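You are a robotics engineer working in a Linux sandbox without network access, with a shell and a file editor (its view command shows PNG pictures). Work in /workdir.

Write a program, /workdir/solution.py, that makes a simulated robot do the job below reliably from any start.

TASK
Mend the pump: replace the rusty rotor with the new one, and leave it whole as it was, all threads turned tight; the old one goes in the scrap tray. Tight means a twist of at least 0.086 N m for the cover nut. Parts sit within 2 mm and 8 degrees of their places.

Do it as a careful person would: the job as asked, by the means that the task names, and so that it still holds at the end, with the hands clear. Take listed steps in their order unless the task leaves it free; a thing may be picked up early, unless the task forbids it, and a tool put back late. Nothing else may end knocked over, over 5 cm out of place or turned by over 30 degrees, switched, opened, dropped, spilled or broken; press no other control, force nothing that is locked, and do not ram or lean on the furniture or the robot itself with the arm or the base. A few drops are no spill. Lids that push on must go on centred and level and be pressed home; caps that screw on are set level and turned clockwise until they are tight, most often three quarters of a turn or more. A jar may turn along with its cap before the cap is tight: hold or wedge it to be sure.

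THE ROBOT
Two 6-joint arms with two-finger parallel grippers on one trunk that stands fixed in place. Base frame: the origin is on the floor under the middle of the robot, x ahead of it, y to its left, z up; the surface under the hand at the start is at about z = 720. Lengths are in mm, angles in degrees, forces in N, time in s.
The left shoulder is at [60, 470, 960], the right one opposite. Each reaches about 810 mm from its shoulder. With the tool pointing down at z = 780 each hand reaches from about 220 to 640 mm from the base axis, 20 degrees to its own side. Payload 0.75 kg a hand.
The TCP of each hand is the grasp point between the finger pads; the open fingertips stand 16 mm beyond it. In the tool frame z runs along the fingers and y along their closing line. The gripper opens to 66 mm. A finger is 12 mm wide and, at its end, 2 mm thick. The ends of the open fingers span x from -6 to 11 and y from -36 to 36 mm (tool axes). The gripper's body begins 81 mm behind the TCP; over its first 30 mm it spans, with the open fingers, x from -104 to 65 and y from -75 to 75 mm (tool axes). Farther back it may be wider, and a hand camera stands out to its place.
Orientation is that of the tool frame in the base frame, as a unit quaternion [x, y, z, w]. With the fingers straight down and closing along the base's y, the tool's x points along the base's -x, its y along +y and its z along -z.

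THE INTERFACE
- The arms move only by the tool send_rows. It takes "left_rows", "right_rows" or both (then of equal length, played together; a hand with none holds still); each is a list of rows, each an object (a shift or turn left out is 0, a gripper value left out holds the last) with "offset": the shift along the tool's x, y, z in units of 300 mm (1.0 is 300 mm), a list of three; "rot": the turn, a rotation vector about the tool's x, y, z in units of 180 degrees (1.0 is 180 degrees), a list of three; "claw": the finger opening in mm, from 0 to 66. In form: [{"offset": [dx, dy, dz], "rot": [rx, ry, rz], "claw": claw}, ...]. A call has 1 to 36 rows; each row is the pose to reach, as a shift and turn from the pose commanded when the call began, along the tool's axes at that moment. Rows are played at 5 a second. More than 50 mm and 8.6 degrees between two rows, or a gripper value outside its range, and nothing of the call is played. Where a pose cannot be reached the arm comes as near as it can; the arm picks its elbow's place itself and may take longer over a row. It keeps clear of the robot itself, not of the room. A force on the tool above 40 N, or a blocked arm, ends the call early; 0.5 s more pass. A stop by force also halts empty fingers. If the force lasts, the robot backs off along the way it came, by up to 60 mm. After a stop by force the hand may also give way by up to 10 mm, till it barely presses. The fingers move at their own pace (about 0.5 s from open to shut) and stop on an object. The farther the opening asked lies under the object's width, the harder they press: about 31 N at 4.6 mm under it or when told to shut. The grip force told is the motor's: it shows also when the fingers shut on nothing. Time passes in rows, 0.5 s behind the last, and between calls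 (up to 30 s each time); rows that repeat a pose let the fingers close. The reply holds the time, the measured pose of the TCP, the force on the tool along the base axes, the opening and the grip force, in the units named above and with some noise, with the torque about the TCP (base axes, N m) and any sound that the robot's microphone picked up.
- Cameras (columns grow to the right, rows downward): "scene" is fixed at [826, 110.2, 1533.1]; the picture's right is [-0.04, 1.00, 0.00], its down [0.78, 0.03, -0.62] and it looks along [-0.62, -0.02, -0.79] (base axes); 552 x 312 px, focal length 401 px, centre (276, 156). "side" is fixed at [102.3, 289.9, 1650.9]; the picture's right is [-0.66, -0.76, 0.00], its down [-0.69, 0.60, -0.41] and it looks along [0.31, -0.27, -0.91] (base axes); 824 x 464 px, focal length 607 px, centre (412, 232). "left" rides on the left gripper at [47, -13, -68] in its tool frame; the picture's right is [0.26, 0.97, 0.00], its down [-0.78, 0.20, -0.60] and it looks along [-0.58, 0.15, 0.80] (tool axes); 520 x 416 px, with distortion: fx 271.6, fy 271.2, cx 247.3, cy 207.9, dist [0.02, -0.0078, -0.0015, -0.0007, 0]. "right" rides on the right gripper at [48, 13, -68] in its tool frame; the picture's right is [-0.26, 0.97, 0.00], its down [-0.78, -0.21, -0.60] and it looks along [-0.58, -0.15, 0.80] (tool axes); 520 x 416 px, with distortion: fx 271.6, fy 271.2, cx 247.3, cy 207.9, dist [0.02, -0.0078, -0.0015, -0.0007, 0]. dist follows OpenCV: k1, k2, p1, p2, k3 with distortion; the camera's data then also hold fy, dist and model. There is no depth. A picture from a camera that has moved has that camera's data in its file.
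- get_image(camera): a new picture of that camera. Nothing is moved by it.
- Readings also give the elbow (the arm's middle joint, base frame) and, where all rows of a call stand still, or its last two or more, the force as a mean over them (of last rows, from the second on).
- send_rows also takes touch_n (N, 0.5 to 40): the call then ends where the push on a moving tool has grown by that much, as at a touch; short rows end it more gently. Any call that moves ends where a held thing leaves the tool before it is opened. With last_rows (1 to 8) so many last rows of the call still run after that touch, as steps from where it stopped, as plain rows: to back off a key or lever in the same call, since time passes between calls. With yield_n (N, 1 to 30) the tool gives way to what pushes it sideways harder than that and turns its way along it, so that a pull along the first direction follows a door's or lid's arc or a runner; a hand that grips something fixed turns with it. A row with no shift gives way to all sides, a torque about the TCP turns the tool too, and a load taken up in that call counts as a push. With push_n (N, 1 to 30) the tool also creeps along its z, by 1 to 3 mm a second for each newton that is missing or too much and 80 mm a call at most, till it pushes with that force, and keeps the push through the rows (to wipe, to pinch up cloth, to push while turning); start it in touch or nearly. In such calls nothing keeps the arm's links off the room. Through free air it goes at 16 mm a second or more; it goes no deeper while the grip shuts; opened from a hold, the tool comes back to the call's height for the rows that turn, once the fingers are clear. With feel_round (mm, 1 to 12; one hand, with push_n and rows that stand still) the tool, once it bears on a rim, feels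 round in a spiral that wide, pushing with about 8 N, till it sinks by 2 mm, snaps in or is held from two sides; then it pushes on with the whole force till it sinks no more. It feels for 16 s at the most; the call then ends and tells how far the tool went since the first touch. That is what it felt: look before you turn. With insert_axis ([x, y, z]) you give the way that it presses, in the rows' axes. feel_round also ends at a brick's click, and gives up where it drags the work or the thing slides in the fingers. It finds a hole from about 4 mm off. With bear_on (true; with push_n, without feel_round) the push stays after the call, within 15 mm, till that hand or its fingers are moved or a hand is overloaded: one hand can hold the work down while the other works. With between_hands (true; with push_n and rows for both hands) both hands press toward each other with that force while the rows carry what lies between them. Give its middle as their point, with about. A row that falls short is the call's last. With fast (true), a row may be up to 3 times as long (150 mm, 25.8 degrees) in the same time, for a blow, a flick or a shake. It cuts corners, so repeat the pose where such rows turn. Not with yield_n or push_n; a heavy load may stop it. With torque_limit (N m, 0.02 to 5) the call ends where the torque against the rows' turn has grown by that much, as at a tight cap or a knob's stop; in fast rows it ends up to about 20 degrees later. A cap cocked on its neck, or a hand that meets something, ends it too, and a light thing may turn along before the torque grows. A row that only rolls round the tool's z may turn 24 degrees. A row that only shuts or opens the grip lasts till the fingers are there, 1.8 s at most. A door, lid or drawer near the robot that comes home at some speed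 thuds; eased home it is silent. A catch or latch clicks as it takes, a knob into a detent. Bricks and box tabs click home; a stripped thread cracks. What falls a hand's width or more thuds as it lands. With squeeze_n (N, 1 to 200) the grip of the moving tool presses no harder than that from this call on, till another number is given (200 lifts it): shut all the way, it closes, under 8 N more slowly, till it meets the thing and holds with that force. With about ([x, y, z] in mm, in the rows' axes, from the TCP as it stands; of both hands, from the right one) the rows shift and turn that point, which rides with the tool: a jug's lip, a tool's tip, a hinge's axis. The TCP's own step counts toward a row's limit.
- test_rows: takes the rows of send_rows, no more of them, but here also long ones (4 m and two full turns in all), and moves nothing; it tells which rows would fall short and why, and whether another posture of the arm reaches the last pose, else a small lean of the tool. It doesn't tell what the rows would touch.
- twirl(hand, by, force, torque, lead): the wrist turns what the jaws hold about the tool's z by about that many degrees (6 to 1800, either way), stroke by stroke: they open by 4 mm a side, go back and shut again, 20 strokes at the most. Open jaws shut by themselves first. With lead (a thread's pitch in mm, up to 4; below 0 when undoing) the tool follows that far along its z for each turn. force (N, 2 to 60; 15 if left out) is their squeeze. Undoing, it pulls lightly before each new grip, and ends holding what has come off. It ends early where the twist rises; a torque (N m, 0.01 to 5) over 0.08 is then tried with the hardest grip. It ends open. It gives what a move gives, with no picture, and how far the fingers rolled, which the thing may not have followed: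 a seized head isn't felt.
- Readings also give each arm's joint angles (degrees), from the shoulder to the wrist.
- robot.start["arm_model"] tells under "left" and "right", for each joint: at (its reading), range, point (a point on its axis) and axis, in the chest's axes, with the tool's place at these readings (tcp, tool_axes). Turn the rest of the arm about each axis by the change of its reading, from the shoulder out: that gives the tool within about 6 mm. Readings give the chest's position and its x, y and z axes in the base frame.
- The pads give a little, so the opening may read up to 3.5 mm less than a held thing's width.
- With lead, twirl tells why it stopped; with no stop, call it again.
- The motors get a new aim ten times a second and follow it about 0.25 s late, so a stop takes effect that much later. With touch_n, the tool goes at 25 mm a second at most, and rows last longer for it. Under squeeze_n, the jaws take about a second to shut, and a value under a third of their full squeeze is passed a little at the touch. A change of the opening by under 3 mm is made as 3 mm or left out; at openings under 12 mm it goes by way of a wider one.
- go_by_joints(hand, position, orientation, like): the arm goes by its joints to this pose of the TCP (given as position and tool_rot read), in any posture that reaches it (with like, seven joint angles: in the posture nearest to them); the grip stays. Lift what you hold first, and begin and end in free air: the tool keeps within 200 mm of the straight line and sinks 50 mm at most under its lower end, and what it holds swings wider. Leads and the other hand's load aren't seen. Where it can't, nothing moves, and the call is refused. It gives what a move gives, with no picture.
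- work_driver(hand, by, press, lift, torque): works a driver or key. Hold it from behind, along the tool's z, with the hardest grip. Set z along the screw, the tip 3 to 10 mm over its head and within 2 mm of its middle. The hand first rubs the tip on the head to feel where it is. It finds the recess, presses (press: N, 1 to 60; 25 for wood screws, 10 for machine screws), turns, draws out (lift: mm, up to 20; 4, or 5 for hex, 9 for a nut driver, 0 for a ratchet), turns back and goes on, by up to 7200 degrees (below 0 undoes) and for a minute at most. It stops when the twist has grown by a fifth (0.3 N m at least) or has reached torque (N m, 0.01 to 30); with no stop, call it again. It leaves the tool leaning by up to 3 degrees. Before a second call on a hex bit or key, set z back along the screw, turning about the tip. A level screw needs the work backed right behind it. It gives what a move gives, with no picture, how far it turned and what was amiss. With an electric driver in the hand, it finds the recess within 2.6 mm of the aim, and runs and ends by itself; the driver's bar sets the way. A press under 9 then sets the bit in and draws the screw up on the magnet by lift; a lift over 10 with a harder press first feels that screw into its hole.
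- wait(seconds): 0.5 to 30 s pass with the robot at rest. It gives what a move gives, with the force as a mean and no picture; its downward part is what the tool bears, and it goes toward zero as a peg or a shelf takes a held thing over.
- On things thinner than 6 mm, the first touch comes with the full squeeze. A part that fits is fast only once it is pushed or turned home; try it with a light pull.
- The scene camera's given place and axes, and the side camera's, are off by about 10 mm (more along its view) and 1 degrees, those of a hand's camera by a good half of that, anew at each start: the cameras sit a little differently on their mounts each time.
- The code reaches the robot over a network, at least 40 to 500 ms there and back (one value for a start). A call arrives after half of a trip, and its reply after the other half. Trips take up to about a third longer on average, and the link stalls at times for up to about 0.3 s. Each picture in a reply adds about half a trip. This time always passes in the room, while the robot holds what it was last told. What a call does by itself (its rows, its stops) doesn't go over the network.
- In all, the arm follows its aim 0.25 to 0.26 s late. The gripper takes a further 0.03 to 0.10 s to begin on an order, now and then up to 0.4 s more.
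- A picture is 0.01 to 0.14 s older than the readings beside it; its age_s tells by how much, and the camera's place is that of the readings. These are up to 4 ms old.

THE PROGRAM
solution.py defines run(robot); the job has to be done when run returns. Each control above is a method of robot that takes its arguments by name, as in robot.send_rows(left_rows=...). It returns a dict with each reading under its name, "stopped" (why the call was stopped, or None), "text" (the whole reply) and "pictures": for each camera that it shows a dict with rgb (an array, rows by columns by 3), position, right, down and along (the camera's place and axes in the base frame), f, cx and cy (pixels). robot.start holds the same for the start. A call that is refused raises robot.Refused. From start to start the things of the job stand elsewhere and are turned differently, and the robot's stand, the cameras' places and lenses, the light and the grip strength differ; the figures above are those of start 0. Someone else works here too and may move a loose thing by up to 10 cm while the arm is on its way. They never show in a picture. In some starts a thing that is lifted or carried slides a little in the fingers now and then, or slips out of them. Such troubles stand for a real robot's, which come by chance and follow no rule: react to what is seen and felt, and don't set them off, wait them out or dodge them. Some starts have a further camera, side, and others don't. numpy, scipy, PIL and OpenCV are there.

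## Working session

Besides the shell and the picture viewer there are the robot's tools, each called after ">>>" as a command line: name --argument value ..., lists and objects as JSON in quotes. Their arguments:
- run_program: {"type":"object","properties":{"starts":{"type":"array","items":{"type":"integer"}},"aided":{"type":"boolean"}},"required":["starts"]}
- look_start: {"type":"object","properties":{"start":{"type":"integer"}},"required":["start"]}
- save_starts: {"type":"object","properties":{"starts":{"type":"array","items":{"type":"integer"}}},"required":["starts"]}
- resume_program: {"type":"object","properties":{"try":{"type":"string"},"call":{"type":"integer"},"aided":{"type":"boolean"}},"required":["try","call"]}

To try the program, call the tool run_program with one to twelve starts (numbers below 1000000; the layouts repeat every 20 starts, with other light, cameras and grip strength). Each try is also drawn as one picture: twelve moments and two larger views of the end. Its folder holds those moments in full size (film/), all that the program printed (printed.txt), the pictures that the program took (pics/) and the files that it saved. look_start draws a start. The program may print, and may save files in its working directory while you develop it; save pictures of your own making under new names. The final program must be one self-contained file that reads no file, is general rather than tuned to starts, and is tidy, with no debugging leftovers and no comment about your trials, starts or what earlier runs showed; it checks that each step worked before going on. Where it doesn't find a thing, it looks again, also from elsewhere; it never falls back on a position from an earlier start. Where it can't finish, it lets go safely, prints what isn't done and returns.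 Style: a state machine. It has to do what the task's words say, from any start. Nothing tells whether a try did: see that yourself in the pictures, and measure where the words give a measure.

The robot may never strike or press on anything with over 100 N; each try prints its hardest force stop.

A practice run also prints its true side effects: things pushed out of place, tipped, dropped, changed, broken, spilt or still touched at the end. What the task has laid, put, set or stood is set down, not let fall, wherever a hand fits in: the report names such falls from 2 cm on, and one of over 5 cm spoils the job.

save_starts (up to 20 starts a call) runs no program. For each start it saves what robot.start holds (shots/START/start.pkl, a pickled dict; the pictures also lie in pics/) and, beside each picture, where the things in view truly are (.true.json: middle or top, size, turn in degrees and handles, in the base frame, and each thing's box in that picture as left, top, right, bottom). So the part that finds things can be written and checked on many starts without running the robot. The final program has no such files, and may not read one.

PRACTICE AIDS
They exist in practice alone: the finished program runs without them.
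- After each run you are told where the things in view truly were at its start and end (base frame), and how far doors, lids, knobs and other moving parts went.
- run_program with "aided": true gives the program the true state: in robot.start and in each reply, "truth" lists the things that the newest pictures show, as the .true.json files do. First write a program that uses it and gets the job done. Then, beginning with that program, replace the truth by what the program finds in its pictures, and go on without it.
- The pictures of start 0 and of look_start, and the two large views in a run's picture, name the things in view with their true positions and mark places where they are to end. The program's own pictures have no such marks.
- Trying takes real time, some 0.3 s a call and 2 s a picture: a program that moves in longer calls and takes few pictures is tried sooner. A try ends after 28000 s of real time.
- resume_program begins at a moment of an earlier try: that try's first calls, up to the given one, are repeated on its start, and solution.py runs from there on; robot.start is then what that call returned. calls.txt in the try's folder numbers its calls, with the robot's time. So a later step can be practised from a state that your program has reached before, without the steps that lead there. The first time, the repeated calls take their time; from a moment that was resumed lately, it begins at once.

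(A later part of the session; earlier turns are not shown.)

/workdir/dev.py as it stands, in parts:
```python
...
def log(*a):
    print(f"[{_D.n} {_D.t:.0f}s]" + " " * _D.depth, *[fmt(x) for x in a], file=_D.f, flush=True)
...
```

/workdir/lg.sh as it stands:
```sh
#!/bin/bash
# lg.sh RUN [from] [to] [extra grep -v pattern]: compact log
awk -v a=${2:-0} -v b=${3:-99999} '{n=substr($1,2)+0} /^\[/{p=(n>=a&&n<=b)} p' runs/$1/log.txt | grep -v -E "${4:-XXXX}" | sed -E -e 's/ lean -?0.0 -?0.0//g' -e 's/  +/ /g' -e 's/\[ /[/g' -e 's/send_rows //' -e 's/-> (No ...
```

```bash
cd /workdir && W=185 ./lg.sh 040_start149 380 422 '^.{0,14} (fit|roll|travel|correct|sight|is_gone|posefit \[view41[0-9]|posefit \[view42)' | head -70; echo; W=200 ./lg.sh 040_start152 359 368 '^.{0,14} (fit|roll|travel|correct|sight|\.)' | cut -c1-260
```

```text
[380 676s] . right [314.7, 23.8, 824.6] F [2.0, 5.3, -3.1] T [-0.07, 0.1, -0.01] w 13.30 21.10
[381 677s] . right [315.0, 24.8, 826.4] F [4.8, 10.2, -2.1] T [-0.13, 0.06, -0.03] w 13.30 21.10
[381 677s] settle right <-0.8 0.2 102.5 yaw 14 lean -2.2 -0.4 v> 0.50 2 at <-0.5 0.5 102.9 yaw 15 lean -1.9 0.5 v> press -2.92
[382 678s] . right [314.0, 23.2, 820.7] F [-2.6, -4.9, 3.3] T [-0.03, 0.02, -0.01] w 13.30 20.40
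[383 679s] . right [314.5, 23.3, 820.6] F [-4.0, -7.4, 3.6] T [-0.12, 0.05, 0.0] w 13.30 21.00
[384 680s] . right [315.2, 24.2, 820.1] F [0.4, -3.1, 7.7] T [-0.3, 0.13, 0.01] w 13.30 21.20
[385 682s] . right [315.9, 24.8, 819.8] F [-0.1, -3.3, 9.1] T [-0.31, 0.16, -0.04] w 13.30 20.80
[386 683s] . right [315.9, 24.9, 819.7] F [2.5, 3.2, 11.6] T [-0.21, 0.14, 0.0] w 13.30 21.10
[386 683s] lower right <-0.8 0.2 82.0 yaw 14 lean -2.2 -0.4 v> at <0.3 0.5 96.2 yaw 14 lean -2.1 0.1 v> press 0.76
[387 683s] TRUTH rotor [-2. 0. 74.] y-177.0 t3
[387 683s] fit [view387] 166 0.93 [-0.1 -0. -0.08 0.02 0.04 -0.04]
[387 683s] posefit [view387] 52 0.41 <0.3 -0.3 39.2 yaw -172 lean 0.1 0.5> new rotor [0.62 0.06 0.91 0.01 0.03 0.07]
[388 687s] . right [315.4, 24.3, 819.5] F [-0.4, -1.4, 9.6] T [-0.06, -0.06, 0.05] w 13.30 21.20
[388 687s] wiggle right 1.00 2.50 at <-0.3 -0.1 96.0 yaw 14 lean -1.8 0.2 v> press 0.75
[389 688s] . right [317.6, 23.8, 819.0] F [-1.8, -4.3, 11.0] T [-0.34, 0.05, 0.06] w 13.30 20.30
[390 690s] . right [318.6, 24.2, 818.4] F [-0.1, -3.4, 12.1] T [-0.12, -0.18, 0.1] w 13.70 21.40
[390 690s] lower right <-0.2 0.3 82.9 yaw 6 lean -2.2 -0.1 v> at <2.8 -0.2 94.7 yaw 7 lean -1.1 -0.6 v> press 1.16
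[391 690s] TRUTH rotor [0. -1. 74.] y178.0 t8
[391 690s] fit [view391] 158 0.91 [0.36 0.04 -0.01 0.03 -0.07 -0. ]
[391 690s] posefit [view391] 51 0.52 <2.3 -0.1 35.9 yaw -179 lean 0.8 -1.0> new rotor [0.03 -0.07 1.87 -0.41 -0.31 0.35]
[392 694s] . right [319.9, 24.3, 816.9] F [6.7, 6.7, 14.0] T [-0.28, 0.06, 0.06] w 13.30 20.80
[392 694s] wiggle right 1.60 4.00 at <4.4 -0.1 93.2 yaw 6 lean -1.2 -0.6 v> press 0.85
[393 695s] . right [319.1, 24.5, 817.0] F [1.9, -0.2, 9.6] T [0.04, -0.1, 0.03] w 13.30 21.00
[394 696s] . right [318.0, 24.5, 816.9] F [3.7, 1.0, 12.3] T [0.05, -0.14, 0.07] w 13.30 21.40
[394 696s] lower right <0.0 0.8 84.8 yaw 7 lean -2.0 0.3 v> at <2.6 0.1 93.3 yaw 7 lean -1.8 -0.1 v> press 1.20
[395 696s] TRUTH rotor [0. -1. 74.] y179.0 t9
[395 696s] fit [view395] 154 0.91 [-0.01 -0.15 0.05 -0.02 0.01 0.02]
[395 696s] posefit [view395] 45 0.45 <2.7 -0.3 35.3 yaw -172 lean -0.1 -0.4> new rotor [-0.39 0.11 -0.76 -0.03 -0.3 0.57]
[396 701s] . right [312.3, 23.2, 814.7] F [2.7, -0.4, 12.9] T [-0.18, 0.03, -0.05] w 13.30 20.50
[396 701s] wiggle right 2.20 5.50 at <-3.1 -1.4 91.2 yaw 7 lean -1.6 0.8 v> press 1.18
[397 702s] . right [315.7, 23.7, 813.8] F [-1.9, -6.0, 11.4] T [-0.46, 0.08, 0.07] w 13.30 20.90
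[398 703s] . right [316.5, 24.1, 813.3] F [-3.5, -7.1, 11.6] T [-0.4, 0.15, 0.07] w 13.70 21.20
[398 703s] lower right <0.1 0.8 84.0 yaw -1 lean -1.6 0.6 v> at <1.0 -0.6 89.7 yaw -0 lean -0.6 -0.3 v> press 1.48
[399 703s] TRUTH outer rotor ring [0. 3. 47.] y-91.0 t0; rotor [-1. -1. 74.] y174.0 t10
[399 703s] fit [view399] 149 0.94 [-0.09 0.25 -0.11 0.03 0.01 -0.04]
[399 703s] posefit [view399] 48 0.48 <-0.4 -0.2 30.2 yaw -171 lean 0.8 -1.0> new rotor [0.12 -0.03 1.33 -0.16 -0.3 -0.32]
[399 703s] insert right <0.0 0.0 30.0 yaw -179> 14 2.50 2.50 -> None
[400 705s] . right [317.0, 24.1, 813.1] F [-1.5, -1.9, 7.3] T [-0.1, -0.05, 0.03] w 13.70 20.60
[400 705s] relax right 0.50 at <1.4 -0.4 89.4 yaw -0 lean -0.5 -0.3 v> press -0.70
[401 706s] . right [317.1, 23.5, 811.9] F [2.1, 3.2, 0.4] T [-0.15, 0.09, 0.01] w 27.40 0.20
[402 709s] . right [317.1, 22.3, 845.7] F [0.2, 0.4, -3.7] T [0.08, -0.07, 0.0] w 27.40 0.10
[402 709s] move right <1.5 -0.9 122.5 yaw -0 lean -0.5 -0.3 v> 4 at <1.8 -1.7 121.9 yaw -1 lean -0.7 -0.4 v> press -2.19
[402 709s] let_go right -> None
[403 709s] TRUTH outer rotor ring [0. 3. 47.] y-90.0 t0; rotor [4. 3. 70.] y-171.0 t21
[403 709s] fit [view403] 189 0.95 [-0.5 0.29 0.18 0.06 0.07 0.08]
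[403 709s] posefit [view403] 41 0.28 <-0.3 0.1 29.9 yaw -179 lean -1.1 2.3> new rotor [-0.27 0.12 -0.11 -2.33 -1.1 0.08]
[403 709s] leave_seated right <0.0 0.0 30.0 yaw -179> TROUBLE the new rotor doesn't sit right
[403 709s] === STATE recover
[404 711s] . right [317.2, 23.1, 847.0] F [0.4, 1.0, -3.0] T [0.08, -0.09, -0.01] w 27.40 0.10
[405 712s] . right [317.6, 23.9, 855.6] F [2.5, 4.8, -1.4] T [-0.07, 0.0, -0.01] w 27.40 0.10
[405 712s] move right <1.4 -0.6 130.0 yaw -0 lean -0.7 -0.6 v> 8 at <1.9 0.4 131.9 yaw -0 lean -0.9 -0.9 v> press -2.30
[405 712s] recover -> check
[405 712s] === STATE check
[406 716s] . right [314.8, 23.6, 893.2] F [-1.0, -0.5, -2.5] T [0.15, -0.08, -0.03] w 66.10 0.10
[406 716s] move right <0.0 0.0 170.0 yaw -80 v> 20 66 at <-0.4 0.7 169.4 yaw -80 lean -0.0 -0.1 v> press -2.43
[407 716s] fit [view407] 187 0.95 [-0.2 -0.53 -0.1 -0.09 0.02 0.07]
[408 718s] . right [315.8, 24.6, 897.2] F [3.3, 9.1, -1.0] T [-0.16, 0.07, 0.0] w 66.10 0.10
[409 718s] fit [view409] 220 0.86 [-0.15 -0.02 0.01 0. 0.02 0.04]
[410 720s] . right [315.9, 24.2, 897.6] F [3.6, 6.8, -1.5] T [-0.06, 0.08, -0.03] w 66.10 0.00
[411 720s] fit [view411] 182 0.93 [-0.17 -0.08 -0.15 -0.02 0.02 0.02]
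[412 723s] . right [315.7, 23.3, 897.2] F [2.7, 6.1, -1.4] T [-0.04, 0.02, -0.01] w 66.10 0.10
[413 723s] fit [view413] 212 0.88 [-0.08 0.03 0.04 -0.04 -0.03 -0.04]
[413 723s] look_round right [0 0 170] -> [view407 view409 view411 view413]
[413 723s] posefit [view413] 199 0.96 <40.0 169.7 -0.4 yaw 180 lean 0.2 -0.2> scrap tray [-0.05 -0.35 -0.37 0.17 0.09 0.44]
[413 723s] posefit [view413] 473 0.96 <-36.4 -157.2 -1.5 yaw -45 lean -0.3 0.3> cover [1.42 0.67 -1.56 -0.29 -0.27 -0.59]
[413 723s] posefit [view413] 263 0.76 <43.3 174.6 4.0 yaw -47 lean -0.1 -0.1> rusty rotor [0.39 0.32 -0.19 0.1 -0.14 -1.13]
[413 723s] posefit [view413] 280 0.64 <87.9 65.4 -1.0 yaw -179> nut [0.21 0.23 -1. 0.02 0.04 0.87]
[413 723s] posefit [view413] 422 0.64 <105.9 2.3 -1.2 yaw -90 lean 0.2 0.1> nut [0.69 0.01 -1.25 -0.08 0.16 -1.86]
[413 723s] posefit [view413] 99 0.58 <-13.2 0.9 -0.0 yaw -2> new rotor [0.49 0.11 -0. -0. 0. 0.52]
[413 723s] posefit [view413] 90 0.52 <-15.0 1.8 -2.7 yaw -3 lean 1.7 -1.6> new rotor [-1.76 0.9 -2.73 1.63 1.71 -1.06]

[359 582s] fit [view359] 177 0.95 [0.22 -0.01 -0.05 -0.01 -0. -0.05]
[359 582s] look_round left [0 0 170] -> [view353 view355 view357 view359]
[359 582s] posefit [view359] 219 0.90 <40.2 169.4 -0.0 yaw -0 lean 0.0 -0.4> scrap tray [0.17 -0.56 0. 0.38 0.05 -0.04]
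[359 582s] is_gone scrap tray [view353 view355 view357 view359] -> False
[359 582s] posefit [view359] 515 0.98 <-118.8 1.1 -1.3 yaw -0 lean 0.1 -0.1> cover [0.2 -3.4 -1.37 0.02 0.07 0.35]
[359 582s] is_gone cover [view353 view355 view357 view359] -> False
[359 582s] posefit [view359] 254 0.78 <42.7 173.9 3.2 yaw 44 lean -0.1 -0.2> rusty rotor [-0.24 1.12 -0.83 0.12 -0.09 -0.44]
[359 582s] is_gone rusty rotor [view353 view355 view357 view359] -> False
[359 582s] posefit [view359] 204 0.81 <125.7 -61.2 0.0 yaw 55 lean -0.5 0.6> new rotor [-0.18 -0.27 0.08 -0.61 -0.54 -0.29]
[359 582s] is_gone new rotor [view353 view355 view357 view359] -> False
[359 582s] posefit [view359] 163 0.71 <-83.0 108.9 -0.5 yaw 85 lean 0.1 -0.1> nut [0.07 -0.48 -0.52 0.09 0.1 -1.89]
[359 582s] is_gone nut [view353 view355 view357 view359] -> False
[359 582s] posefit [view359] 383 0.69 <-55.8 -124.8 -1.2 yaw -2 lean 0.1 0.2> nut [0.57 -1.41 -1.25 -0.17 0.13 -1.84]
[359 582s] is_gone nut [view353 view355 view357 view359] -> False
[359 582s] check -> fit_new_rotor
[359 582s] === STATE fit_new_rotor
[359 582s] route Room [right left] new rotor [[<0.0 0.0 30.0 yaw 0> 0] [<0.0 0.0 30.0 yaw 90> 0] [<0.0 0.0 30.0 yaw 180> 0] [<0.0 0.0 30.0 yaw -90> 0]] True -> [right <-3.6 2.1 51.8 yaw 150 lean -8.6 
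[359 582s] arrange new rotor [[<0.0 0.0 30.0 yaw 0> 0] [<0.0 0.0 30.0 yaw 90> 0] [<0.0 0.0 30.0 yaw 180> 0] [<0.0 0.0 30.0 yaw -90> 0]] True -> [right <-3.6 2.1 51.8 yaw 150 lean -8.6 5.0 v> <0.0 0.0 
[360 586s] . left [399.5, -10.5, 888.5] F [-1.4, 2.3, 0.3] T [-0.03, -0.02, 0.0] w 66.00 0.10
[360 586s] roll left 111.56 at <-18.4 23.9 167.0 yaw -79 lean 0.3 -0.2 v> press -0.59
[361 591s] . left [299.6, 399.3, 1013.0] F [3.1, -1.1, 0.5] T [-0.04, -0.16, 0.02] w 66.00 0.00
[361 591s] move left <-119.8 431.8 290.0 yaw 0 v> 20 66 at <-119.2 432.5 292.1 yaw -0 lean -0.5 -0.0 v> press -1.25
[361 591s] park left -> None
[362 592s] . right [297.2, -395.1, 1011.2] F [-1.3, 1.5, -1.1] T [-0.01, -0.02, -0.02] w 66.00 0.00
[363 598s] . right [415.8, -28.9, 845.2] F [-4.7, -7.7, 0.0] T [0.12, -0.07, -0.01] w 66.00 0.00
[363 598s] move right <-3.6 2.1 121.8 yaw 150 lean -8.6 5.0 v> 20 66 at <-3.0 1.5 122.2 yaw 150 lean -8.7 4.7 v> press 0.32
[364 598s] posefit [view364] 38 0.38 <-0.2 3.3 54.0 yaw -33> [-0.19 0.15 -0. 0.01 0. 2.78]
[364 598s] posefit [view364] 39 0.39 <-0.2 3.4 54.0 yaw -30> [-0.24 0.19 -0. -0. 0.01 -3.2 ]
[364 598s] posefit [view364] 34 0.34 <-0.2 3.4 54.0 yaw -21> [-0.23 0.2 0.01 -0. 0. -3.1 ]
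[364 598s] posefit [view364] 88 0.88 <0.2 3.2 54.1 yaw -1> [0.16 0.03 0.07 0.03 -0. 7.85]
[364 598s] posefit [view364] 89 0.89 <0.2 3.2 54.1 yaw -1> [0.17 0.03 0.07 0.03 0. -0.94]
[364 598s] posefit [view364] 86 0.86 <0.2 3.2 54.1 yaw -1> [0.19 0.02 0.07 0.03 0. -9.6 ]
[364 598s] posefit [view364] 29 0.29 <0.1 3.1 54.0 yaw 16> [0.11 -0.07 -0. 0.01 0. -2.09]
[364 598s] posefit [view364] 36 0.36 <-0.2 3.3 54.0 yaw 30> [-0.16 0.1 0.01 0.01 -0. 2.82]
[365 601s] . right [543.2, -91.5, 831.4] F [-7.8, -5.3, 1.0] T [-0.09, -0.01, 0.02] w 26.90 0.00
[365 601s] move right <122.1 -62.7 105.3 yaw -155 lean -9.0 -4.2 v> 20 27.20 at <122.6 -63.4 106.2 yaw -155 lean -9.0 -4.1 v> press -0.03
[366 601s] fit [view366] 22 0.27 [0.17 0.64 0.06 0.1 0.02 -0.08]
[366 601s] posefit [view366] 112 0.60 <125.0 -63.2 -0.1 yaw 56> new rotor [-0.88 -2.19 -0.01 -0.01 0.01 0.49]
[367 604s] . right [542.3, -92.5, 811.6] F [0.8, 1.2, 2.1] T [-0.11, 0.07, 0.01] w 26.90 0.10
[367 604s] move right <121.3 -64.9 85.3 yaw -154 lean -9.0 -4.3 v> 3 at <121.4 -64.3 86.3 yaw -154 lean -8.9 -4.4 v> press -0.06
[368 604s] fit [view368] 20 0.28 [0.42 0.85 -0. 0.13 -0.01 -0.13]
[368 604s] posefit [view368] 95 0.52 <125.0 -63.7 -0.1 yaw 66> new rotor [0.04 -0.5 -0. -0.01 0.01 -4.98]
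[368 604s] move right <121.7 -66.0 51.8 yaw -144 lean -8.1 -5.8 v> 3 TROUBLE the right hand can't reach that far
[368 604s] reach_for right new rotor <-3.6 2.1 51.8 yaw 150 lean -8.6 5.0 v> TROUBLE the right hand can't reach that far
[368 604s] take right new rotor <-3.6 2.1 51.8 yaw 150 lean -8.6 5.0 v> TROUBLE the right hand can't reach that far
[368 604s] === STATE recover
```

```bash
cd /workdir && W=175 ./lg.sh 040_start154 362 525 '^.{0,14} (fit|roll|travel|correct|sight|is_gone|posefit|\.|move|relax|settle)' | head -70
```

```text
[363 644s] . right [387.5, -240.2, 823.6] F [2.6, 2.4, -2.1] T [0.01, -0.06, 0.03] w 27.00 0.00
[364 644s] TRUTH rotor [-3. -214. 13.] y-105.0 t101
[364 644s] fit [view364] 18 0.30 [-0.21 -0.44 -0.38 -0.1 0.01 0.06]
[364 644s] posefit [view364] 46 0.24 <14.0 -219.6 -0.1 yaw 19> new rotor [-0.11 0.78 -0. -0. -0.01 -3.55]
[364 644s] posefit [view364] 54 0.27 <14.1 -220.0 -0.7 yaw 37 lean -0.2 0.5> new rotor [-0.05 0.34 -0.65 -0.48 -0.17 -0.05]
[364 644s] reach_for right new rotor <2.3 0.0 51.6 yaw 0 v> TROUBLE the new rotor is no longer where it was
[364 644s] take right new rotor <2.3 0.0 51.6 yaw 0 v> TROUBLE the new rotor is no longer where it was
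[364 644s] === STATE recover
[366 648s] . right [388.2, -241.4, 848.8] F [-0.4, 0.0, -3.4] T [0.11, -0.08, -0.03] w 27.00 0.10
[366 648s] recover -> check
[366 648s] === STATE check
[367 649s] . right [388.9, -240.8, 850.8] F [1.8, 1.0, -1.8] T [0.05, 0.03, -0.03] w 27.00 0.00
[368 653s] . right [368.3, -22.2, 888.2] F [-4.9, -7.6, -0.6] T [0.13, -0.06, -0.02] w 65.90 0.00
[369 653s] fit [view369] 212 0.91 [-0.28 0.18 -0.04 0.03 0.05 -0.04]
[370 655s] . right [367.7, -21.6, 888.9] F [-3.9, -6.3, -1.4] T [0.06, -0.11, 0.0] w 65.90 0.00
[371 655s] fit [view371] 166 0.88 [0.4 -0.03 0.13 0.01 -0.08 0.01]
[372 657s] . right [368.2, -20.4, 888.7] F [2.1, 2.7, 1.8] T [-0.12, 0.05, 0.01] w 65.90 0.00
[373 657s] fit [view373] 219 0.86 [-0.18 -0.51 -0.16 -0.09 0.03 -0.01]
[374 660s] . right [367.8, -21.0, 888.1] F [0.6, 1.1, 0.8] T [-0.09, 0.09, -0.02] w 65.90 0.10
[375 660s] fit [view375] 170 0.91 [-0.29 0.09 0.01 0.01 0.07 0.01]
[375 660s] look_round right [0 0 170] -> [view369 view371 view373 view375]
[375 660s] posefit [view375] 185 0.92 <39.9 169.8 -1.0 yaw -180 lean 0.1 0.1> scrap tray [-0.25 -0.1 -0.92 -0.18 0.14 0.15]
[375 660s] posefit [view375] 252 0.92 <-81.8 -141.2 -1.1 yaw 44 lean -0.1 0.1> cover [1.12 0.42 -1.21 -0.08 -0.09 0.06]
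[375 660s] posefit [view375] 223 0.73 <41.5 175.0 3.6 yaw 133 lean -0.7 -0.6> rusty rotor [0.31 0.58 -0.49 0.61 -0.67 -1.78]
[375 660s] posefit [view375] 258 0.61 <-83.2 137.2 -0.8 yaw 136 lean 0.1 -0.0> nut [-0.07 0.53 -0.81 0.05 0.06 -0.78]
[375 660s] posefit [view375] 393 0.60 <-1.7 -114.8 -0.9 yaw 179 lean -0.2 -0.1> nut [0.31 -0.55 -0.93 0.09 -0.19 -3.06]
[375 660s] posefit [view375] 108 0.54 <85.7 -281.1 33.9 yaw 133 lean -13.8 56.1> new rotor [-1.57 -1.52 0. -0.02 -0. -3.99]
[375 660s] posefit [view375] 111 0.63 <87.0 -281.9 34.9 yaw 133 lean -14.7 57.3> new rotor [1.31 -0.77 0.94 -1.32 -1.51 0.14]
[375 660s] posefit [view375] 102 0.52 <81.6 -268.5 42.4 yaw -159 lean -11.9 58.1> new rotor [-0.37 -1.78 0.15 -0.59 0.34 -2.15]
[375 660s] posefit [view375] 238 0.52 <55.7 -177.3 -13.2 yaw 78 lean -3.6 44.7> new rotor [-0.4 0.55 0. 0.02 0.01 -1.89]
[375 660s] posefit [view375] 240 0.55 <56.1 -175.3 -11.8 yaw 75 lean -5.6 43.1> new rotor [0.49 2.07 1.45 1.71 -3.41 -0.69]
[375 660s] posefit [view375] 129 0.65 <78.6 -256.1 49.4 yaw 132 lean -13.7 57.3> new rotor [-0.25 -1.44 0.37 0.68 -5. -2.57]
[375 660s] find new rotor [view369 view371 view373 view375] -> True
[376 693s] . right [425.6, -204.6, 885.2] F [5.2, 4.2, -1.0] T [-0.13, 0.07, -0.04] w 65.90 0.10
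[377 693s] fit [view377] 0 0.00 [0. 0. 0. 0. 0. 0.]
[378 695s] . right [426.7, -205.3, 885.5] F [4.5, 3.6, -0.7] T [-0.03, 0.09, 0.0] w 65.90 0.00
[379 695s] fit [view379] 0 0.00 [0. 0. 0. 0. 0. 0.]
[380 697s] . right [427.0, -206.2, 885.7] F [2.3, 2.5, -1.4] T [-0.02, -0.01, -0.01] w 65.90 0.10
[381 697s] fit [view381] 109 0.88 [0.31 0.13 0.32 0.08 -0.05 -0.03]
[382 700s] . right [427.0, -206.7, 885.9] F [-1.3, -0.3, -2.0] T [0.07, -0.1, 0.0] w 65.90 0.10
[383 700s] fit [view383] 78 0.80 [0.36 -0.23 0.11 -0.02 -0.08 -0. ]
[383 700s] look_round right [56.53 -182.37 165. ] -> [view377 view379 view381 view383]
[383 700s] find new rotor [view377 view379 view381 view383] 25 -> False
[384 725s] . right [381.0, -193.4, 879.5] F [4.7, 4.1, -0.9] T [-0.07, 0.09, 0.03] w 65.90 0.00
[385 725s] fit [view385] 112 0.89 [-0.11 -0.5 0.23 -0.06 0.02 0.06]
[386 727s] . right [379.9, -193.2, 879.7] F [1.5, 0.1, -1.7] T [0.05, -0.06, -0.05] w 65.90 0.00
[387 727s] fit [view387] 206 0.93 [0.58 -0.19 -0.02 -0.07 -0.11 -0.09]
[388 730s] . right [379.6, -193.1, 880.1] F [1.4, 0.3, -0.5] T [0.04, 0.01, 0.0] w 65.90 0.00
[389 730s] fit [view389] 38 0.63 [-0.85 0.1 -0.22 -0.02 0.13 0.02]
[390 732s] . right [380.0, -192.2, 880.7] F [3.1, 2.8, -0.7] T [-0.12, 0.1, 0.05] w 65.90 0.00
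[391 732s] fit [view391] 0 0.00 [0. 0. 0. 0. 0. 0.]
[391 732s] look_round right [10.92 -170.49 160. ] -> [view385 view387 view389 view391]
[391 732s] posefit [view375] 518 0.54 <-32.7 -213.5 18.1 yaw -82 lean -78.0 2.6 v> new rotor [0.23 0.57 -0.36 1.08 0.64 -4.31]
[391 732s] posefit [view375] 228 0.51 <184.9 -133.5 3.9 yaw -140 lean -34.4 -30.6> new rotor [0.53 0.17 -0. 0. -0.01 0.45]
[391 732s] posefit [view375] 233 0.52 <185.9 -132.7 2.8 yaw -140 lean -34.2 -31.5> new rotor [1.02 0.79 -1.04 0.79 -0.11 0.48]
[391 732s] find new rotor [view385 view387 view389 view391 view369 view371] -> True
[392 764s] . right [468.9, -112.1, 884.6] F [-6.7, -5.4, -1.0] T [0.09, -0.09, 0.03] w 65.90 0.10
[393 764s] fit [view393] 72 0.73 [-0.8 1.08 0.2 0.2 0.14 -0.18]
[394 767s] . right [469.3, -111.2, 884.2] F [-2.1, -1.2, 1.5] T [-0.03, -0.02, 0.0] w 65.90 0.10
[395 767s] fit [view395] 0 0.00 [0. 0. 0. 0. 0. 0.]
[396 769s] . right [469.8, -110.1, 883.6] F [-2.9, -2.2, 1.0] T [-0.06, -0.01, -0.03] w 65.90 0.10
[397 769s] fit [view397] 86 0.69 [-0.06 -0.46 0.26 -0.12 0.02 0.02]
[398 771s] . right [470.0, -109.7, 883.4] F [-0.4, -0.8, 0.3] T [-0.01, 0.0, -0.01] w 65.90 0.10
[399 771s] fit [view399] 119 0.78 [-0.07 0.15 0.62 0.04 0.01 0.07]
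[399 771s] look_round right [100.48 -89.51 165. ] -> [view393 view395 view397 view399]
[399 771s] find new rotor [view393 view395 view397 view399] 25 -> False
[400 791s] . right [340.6, -173.4, 908.8] F [4.5, 4.5, -0.4] T [-0.13, 0.06, 0.0] w 65.90 0.00
[401 791s] fit [view401] 154 0.88 [-0.23 -0.24 -0.51 -0.12 0.09 -0.05]
[402 794s] . right [339.8, -173.3, 908.9] F [2.6, 2.7, -1.6] T [0.09, -0.02, -0.04] w 65.90 0.10
[403 794s] fit [view403] 218 0.89 [0.12 0.13 0.09 0. -0.04 0.01]
```

```bash
cd /workdir && grep -E "TRUTH|is_gone Job new" runs/040_start154/log.txt | grep -E "(TRUTH |; )rotor|new" | sed -E 's/  +/ /g; s/(outer rotor ring|rusty rotor|pump cover|cover nut) \[[^]]*\] y\S+ t[0-9]+;?//g' | cut -c1-120 | head -24; W=160 ./lg.sh 040_start154 358 363 '^.{0,14} (fit|sight|is_gone|posefit|relax|settle)' | tail -12; echo; W=170 ./lg.sh 040_start154 404 515 '^.{0,14} (fit|roll|travel|correct|sight|is_gone|\.|move|relax|settle|posefit.* (nut|cover|rusty rotor|scrap tray))' | awk '!/posefit/ || $5>0.56 || $4>400' | head -60
```

```text
[6 19s] TRUTH rotor [ 14. -220. 31.] y-54.0 t0;    
[57 127s] is_gone Job new rotor [view51 view53 view55 view57] -> False
[168 307s] is_gone Job new rotor [view162 view164 view166 view168] -> False
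[276 490s] is_gone Job new rotor [view270 view272 view274 view276] -> False
[316 553s] is_gone Job new rotor [view310 view312 view314 view316] -> False
[358 626s] is_gone Job new rotor [view352 view354 view356 view358] -> False
[364 644s] TRUTH rotor [ -3. -214. 13.] y-105.0 t101
[364 644s] is_gone Job new rotor [view364] -> True
[455 1019s] TRUTH rotor [ -4. -214. 31.] y-105.0 t102
[457 1023s] TRUTH rotor [-101. -221. 43.] y-101.0 t102
[459 1026s] TRUTH rotor [-102. -221. 18.] y-101.0 t102
[463 1030s] TRUTH rotor [-100. -220. 13.] y-101.0 t101
[506 1191s] is_gone Job new rotor [view506] -> False
[511 1199s] TRUTH rotor [ -99. -223. 28.] y-103.0 t100
[516 1212s] TRUTH rotor [-82. -60. 67.] y51.0 t2
[518 1215s] TRUTH rotor [-80. -57. 42.] y42.0 t1
[523 1221s] TRUTH rotor [-81. -57. 31.] y50.0 t2
[527 1228s] TRUTH rotor [-81. -56. 31.] y50.0 t0
[540 1250s] TRUTH rotor [-81. -56. 49.] y51.0 t0
[544 1256s] TRUTH rotor [-1. 0. 90.] y0.0 t2
[546 1259s] TRUTH rotor [-1. -1. 79.] y-1.0 t1
[555 1271s] TRUTH  rotor [ 0. 0. 61.] y-1.0 t0
[359 630s] . left [363.2, -39.0, 891.2] F [2.7, -3.9, 1.3] T [0.15, 0.06, -0.02] w 65.90 0.20
[359 630s] roll left 115.56 at <-1.3 -1.1 167.6 yaw -82 lean 0.3 0.0 v> press -0.59
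[360 635s] . left [294.2, 385.7, 1012.3] F [4.3, -2.2, 0.4] T [0.02, -0.14, 0.0] w 65.90 0.00
[360 635s] move left <-75.7 424.1 290.0 yaw 0 v> 20 66 at <-74.0 424.7 291.1 yaw -0 v> press -1.80
[360 635s] travel left <-75.7 424.1 290.0 yaw 0 v> 66 alone=False -> None
[360 635s] park left -> None
[361 640s] . right [369.5, -21.9, 841.5] F [-5.2, -7.5, -0.7] T [0.09, -0.11, 0.03] w 65.90 0.10
[361 640s] move right <2.3 0.0 121.6 yaw 0 v> 20 66 at <2.1 -0.7 121.6 yaw -0 lean 0.1 -0.1 v> press 0.19
[361 640s] travel right <2.3 0.0 121.6 yaw 0 v> 66 -> None
[363 644s] . right [387.5, -240.2, 823.6] F [2.6, 2.4, -2.1] T [0.01, -0.06, 0.03] w 27.00 0.00
[363 644s] move right <15.9 -219.0 105.2 yaw 37 v> 20 27.20 at <17.0 -217.3 105.1 yaw 37 lean -0.3 -0.1 v> press -2.11
[363 644s] travel right <15.9 -219.0 105.2 yaw 37 v> 27.20 -> None

[404 796s] . right [339.2, -172.9, 909.0] F [2.7, 2.9, -1.6] T [0.05, -0.01, 0.01] w 65.90 0.00
[405 796s] fit [view405] 138 0.84 [-0.29 -0.14 -0.11 -0.12 0.1 0.04]
[406 798s] . right [339.0, -173.0, 909.2] F [1.5, 2.7, -1.5] T [-0.02, -0.02, 0.05] w 65.90 0.00
[407 798s] fit [view407] 0 0.00 [0. 0. 0. 0. 0. 0.]
[407 798s] look_round right [-30.19 -150.97 190. ] -> [view401 view403 view405 view407]
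[407 798s] posefit [view375] 412 0.50 <187.9 -147.3 -2.7 yaw 56 lean 3.1 -0.1> new rotor [-0.1 0.26 -2.71 0.21 3.14 4.46]
[407 798s] find new rotor [view401 view403 view405 view407 view385 view387] -> False
[408 830s] . right [339.4, -173.8, 912.2] F [0.5, -0.4, -0.5] T [0.03, -0.01, -0.02] w 65.90 0.10
[408 830s] roll right 79.26 at <-30.4 -151.5 194.2 yaw -10 lean -0.5 -0.2 v> press -1.16
[409 834s] . right [297.0, -403.5, 1008.4] F [4.3, 2.0, 1.4] T [0.02, -0.04, -0.04] w 65.90 0.10
[409 834s] move right <-75.7 -375.9 290.0 yaw 0 v> 20 66 at <-74.7 -374.4 291.0 yaw -0 lean -0.3 -0.2 v> press -1.51
[409 834s] travel right <-75.7 -375.9 290.0 yaw 0 v> 66 alone=False -> None
[409 834s] park right -> None
[410 836s] . left [291.3, 386.5, 1014.8] F [1.9, -1.2, 1.5] T [0.0, 0.11, -0.06] w 65.90 0.10
[410 836s] roll left 74.29 at <-76.8 425.5 293.5 yaw 74 lean -0.5 0.1 v> press -0.76
[411 840s] . left [332.4, 114.3, 912.6] F [-3.4, 5.3, -0.4] T [-0.13, -0.06, -0.02] w 65.90 0.10
[412 840s] fit [view412] 0 0.00 [0. 0. 0. 0. 0. 0.]
[413 842s] . left [333.3, 112.1, 912.6] F [-4.0, 3.6, -0.8] T [-0.08, -0.05, 0.03] w 65.90 0.20
[414 842s] TRUTH outer rotor ring [0. 3. 47.] y-91.0 t0
[414 842s] fit [view414] 116 0.72 [0.25 -0.21 0.37 -0.04 -0.02 -0.02]
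[415 844s] . left [333.3, 112.2, 913.2] F [-3.6, 3.2, -0.2] T [-0.01, 0.01, 0.05] w 65.90 0.00
[416 844s] fit [view416] 192 0.78 [0.13 -0.31 0.17 -0.07 -0.05 -0. ]
[417 847s] . left [334.7, 111.9, 913.4] F [-3.5, 3.1, 1.0] T [-0.12, -0.07, 0.06] w 65.90 0.00
[418 847s] fit [view418] 160 0.78 [-0.19 0.34 -0.42 0.15 0.08 -0.09]
[418 847s] look_round left [-30.19 150.97 190. ] -> [view412 view414 view416 view418]
[418 847s] find new rotor [view412 view414 view416 view418 view401 view403] -> False
[419 880s] . left [261.1, -37.0, 925.0] F [-3.9, 8.4, -1.0] T [-0.11, -0.03, 0.03] w 65.90 0.10
[420 880s] fit [view420] 41 0.68 [0.28 -0.32 -0.07 -0.06 -0.06 -0.06]
[421 882s] . left [261.5, -38.5, 923.7] F [-2.0, 5.2, 0.3] T [0.11, 0.02, -0.01] w 65.90 0.00
[422 882s] TRUTH outer rotor ring [0. 3. 47.] y-91.0 t0
[422 882s] fit [view422] 147 0.80 [0.26 -0.19 0.01 -0.04 0.02 -0.06]
[423 884s] . left [261.1, -38.3, 923.3] F [-4.3, 8.7, -1.2] T [-0.11, -0.13, -0.02] w 65.90 0.00
[424 884s] fit [view424] 177 0.80 [0.18 -0.3 0.37 -0.08 -0.01 0.01]
[425 886s] . left [261.2, -39.0, 923.7] F [-2.9, 6.8, 0.0] T [-0.1, 0.01, -0.03] w 65.90 0.10
[426 886s] fit [view426] 185 0.84 [-0.01 0.29 -0.09 0.11 0.07 -0. ]
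[426 886s] look_round left [-100. 0. 200.] -> [view420 view422 view424 view426]
[426 886s] find new rotor [view420 view422 view424 view426 view412 view414] -> False
[427 919s] . left [415.7, 10.7, 923.4] F [-8.7, 10.2, -3.0] T [-0.1, -0.06, 0.0] w 65.90 0.10
[428 919s] fit [view428] 125 0.91 [0.03 -0.3 -0.46 0.01 -0.04 0.07]
[429 922s] . left [418.2, 9.8, 923.5] F [-6.6, 7.5, -2.0] T [-0.05, -0.05, -0.02] w 65.90 0.10
[430 922s] fit [view430] 120 0.92 [-0.47 0.12 -0.25 0.02 0.03 -0.06]
[431 924s] . left [418.0, 10.1, 917.4] F [4.6, -5.3, 2.6] T [0.12, 0.05, 0.04] w 65.90 0.10
[432 924s] fit [view432] 203 0.93 [0.05 -0.07 0.4 0.01 -0.02 0. ]
[433 926s] . left [417.7, 10.2, 922.0] F [-5.3, 6.4, -1.2] T [-0.01, -0.01, 0.0] w 65.90 0.00
[434 926s] fit [view434] 177 0.80 [-0.01 -0.06 0.03 -0.03 -0.06 0.02]
[434 926s] look_round left [90. 0. 200.] -> [view428 view430 view432 view434]
[434 926s] posefit [view418] 338 0.54 <-32.9 -203.8 18.4 yaw -81 lean -78.8 2.1 v> new rotor [-0.37 2.78 -0.02 0. 0.01 -3.21]
[434 926s] posefit [view418] 352 0.58 <-33.7 -205.3 15.5 yaw -87 lean -74.8 6.9 v> new rotor [-0.83 -1.55 -2.94 7.13 1.87 -6.46]
[434 926s] find new rotor [view428 view430 view432 view434 view420 view422] -> True
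[435 959s] . left [418.3, 9.6, 923.5] F [-7.6, 9.7, -2.3] T [-0.11, -0.06, 0.0] w 65.90 0.10
[435 959s] roll left 115.57 at <52.9 46.4 200.0 yaw -75 lean -0.0 -0.2 v> press -0.60
[436 964s] . left [292.5, 383.7, 1012.7] F [6.3, -1.8, 1.1] T [-0.02, -0.13, 0.0] w 65.90 0.00
[436 964s] move left <-75.7 424.1 290.0 yaw 0 v> 20 66 at <-75.2 422.2 291.9 yaw 0 lean -0.2 0.1 v> press -1.52
[436 964s] travel left <-75.7 424.1 290.0 yaw 0 v> 66 alone=False -> None
[436 964s] park left -> None
[437 966s] . right [294.5, -406.0, 1009.6] F [1.5, -0.1, 0.3] T [-0.01, -0.02, 0.01] w 65.90 0.00
[437 966s] roll right -79.40 at <-77.2 -376.9 292.2 yaw -79 lean -0.7 -0.3 v> press -0.62
[438 969s] . right [366.6, -178.6, 883.5] F [-2.9, -4.0, 0.6] T [-0.09, 0.09, -0.01] w 65.90 0.10
[439 969s] fit [view439] 0 0.00 [0. 0. 0. 0. 0. 0.]
[440 972s] . right [368.5, -176.5, 883.3] F [-2.9, -2.6, 0.6] T [-0.05, 0.04, -0.02] w 65.90 0.10
```

```bash
cd /workdir && cat > t4.py <<'EOF'
import glob,re
for f in sorted(glob.glob('runs/*/log.txt')):
    run=f.split('/')[1]
    if run<'027': continue
    fits=[]; out=[]
    for line in open(f):
        m=re.match(r'\[(\d+) .*posefit \[view\d+\] (\d+) (\S+) <([^>]*)> (new rotor|nut|rusty rotor)',line)
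        if m: fits.append((int(m[1]),int(m[2]),float(m[3]),m[4],m[5]))
        m=re.match(r'\[(\d+) .*find Job (new rotor|nut|rusty rotor) \[([^]]*)\] (25 )?-> (.)',line)
        if m:
            c=[x for x in fits if x[0]==int(m[1]) and x[4]==m[2]]; fits=[]
            b=max(c,key=lambda x:x[1]/max(x[1]/x[2],220),default=None)
            lying=b and 'lean' in b[3] and max(abs(float(v)) for v in b[3].split('lean')[1].replace('v','').split())>30
            out.append(f"{m[2][:3]}{'c' if m[4] else ''}{m[5]}"+(f":{b[1]}/{b[2]:.2f}{'L' if lying else ''}" if b else ''))
    if out: print(run,' '.join(out)[:330])
EOF
python t4.py
```

```text
027_start88 rusT:143/0.85L ruscT:497/0.80L rusT:285/0.83L ruscT:484/0.78L nutT:318/0.58 nutcT:207/0.94
027_start90 rusT:215/0.82L ruscT:523/0.83L nutT:287/0.78 nutcT:212/0.96
027_start91 rusT:395/0.82L ruscT:496/0.79L
027_start92 newT:393/0.66L newcT:428/0.52L nutT:239/0.70 nutcT:182/0.86
027_start93 rusT:435/0.71 ruscT:413/0.69 rusT:416/0.74L ruscT:444/0.72L newT:260/0.64L newcT:431/0.56L newT:214/0.55L newcT:530/0.73L
027_start94 nutT:425/0.65 nutcT:208/0.95
027_start98 nutT:160/0.63L nutcF nutT:204/0.58L nutcF nutT:169/0.61L nutcF nutF:119/0.55L nutF:189/0.56L nutF:163/0.56L nutT:146/0.71L nutcF nutF:227/0.54L nutF:262/0.53 nutF:156/0.54 nutF:162/0.53 nutT:160/0.57L nutcF nutT:170/0.65 nutcF nutT:186/0.66 nutcF:102/0.50 nutT:220/0.65 nutcF nutT:266/0.61 nutcF nutT:186/0.60L nutcF nutF:183/0.62
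030_start101 nutT:164/0.61L nutcT:203/0.92
030_start104 nutT:402/0.62 nutcT:217/0.99
030_start105 newF newF:220/0.51 newT:233/0.69 newcT:444/0.78
031_start112 newF:231/0.54L newT:414/0.68L newcT:445/0.56L newT:481/0.75 newcT:556/0.63
031_start114 nutF:152/0.83 nutF:291/0.74 nutF:326/0.73 nutF:298/0.78 nutF:165/0.75 nutF:286/0.88
031_start116 newT:183/0.63L newcT:288/0.65L newT:222/0.85 newcT:541/0.68
031_start120 newT:517/0.82 newcT:502/0.81 nutT:122/0.64 nutcF nutT:151/0.67L nutcF nutT:159/0.72L nutcF nutT:157/0.71 nutT:297/0.67L nutcF:99/0.87L nutT:200/0.86 nutcF:101/0.89L nutT:183/0.75 nutcF:79/0.65L nutT:159/0.74 nutcF:85/0.60L nutT:264/0.61L nutcF:92/0.68L nutT:356/0.56L nutcF:79/0.57L nutT:159/0.73 nutcT:215/0.98
033_start120 newT:579/0.71 newcT:562/0.69
035_start117 nutT:306/0.83 nutcT:209/0.95 nutT:250/0.73 nutcT:177/0.95
036_start124 newT:163/0.60 newcF:378/0.50L newF newF newF newT:464/0.64L newcT:512/0.67L
036_start137 nutT:151/0.70 nutcT:215/0.98 newF:211/0.50L newT:211/0.75 newcT:535/0.71
036_start138 newT:398/0.66L newcT:434/0.62L
036_start141 rusT:820/0.81L ruscT:536/0.83L newF:82/0.50L newT:420/0.74L newcT:519/0.76L newT:234/0.72L newcT:546/0.79L
040_start145 newF:170/0.61 newT:150/0.57L newcF newT:225/0.73 newcT:419/0.79
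040_start149 newT:560/0.69 newcT:589/0.72
040_start153 nutT:206/0.65 nutcT:196/0.89
040_start154 newT:129/0.65L newcF newT:518/0.54L newcF newF:412/0.50 newF newF newT:352/0.58L newcT:374/0.60L newT:153/0.64L newcF newT:461/0.57L newcT:328/0.58L
```

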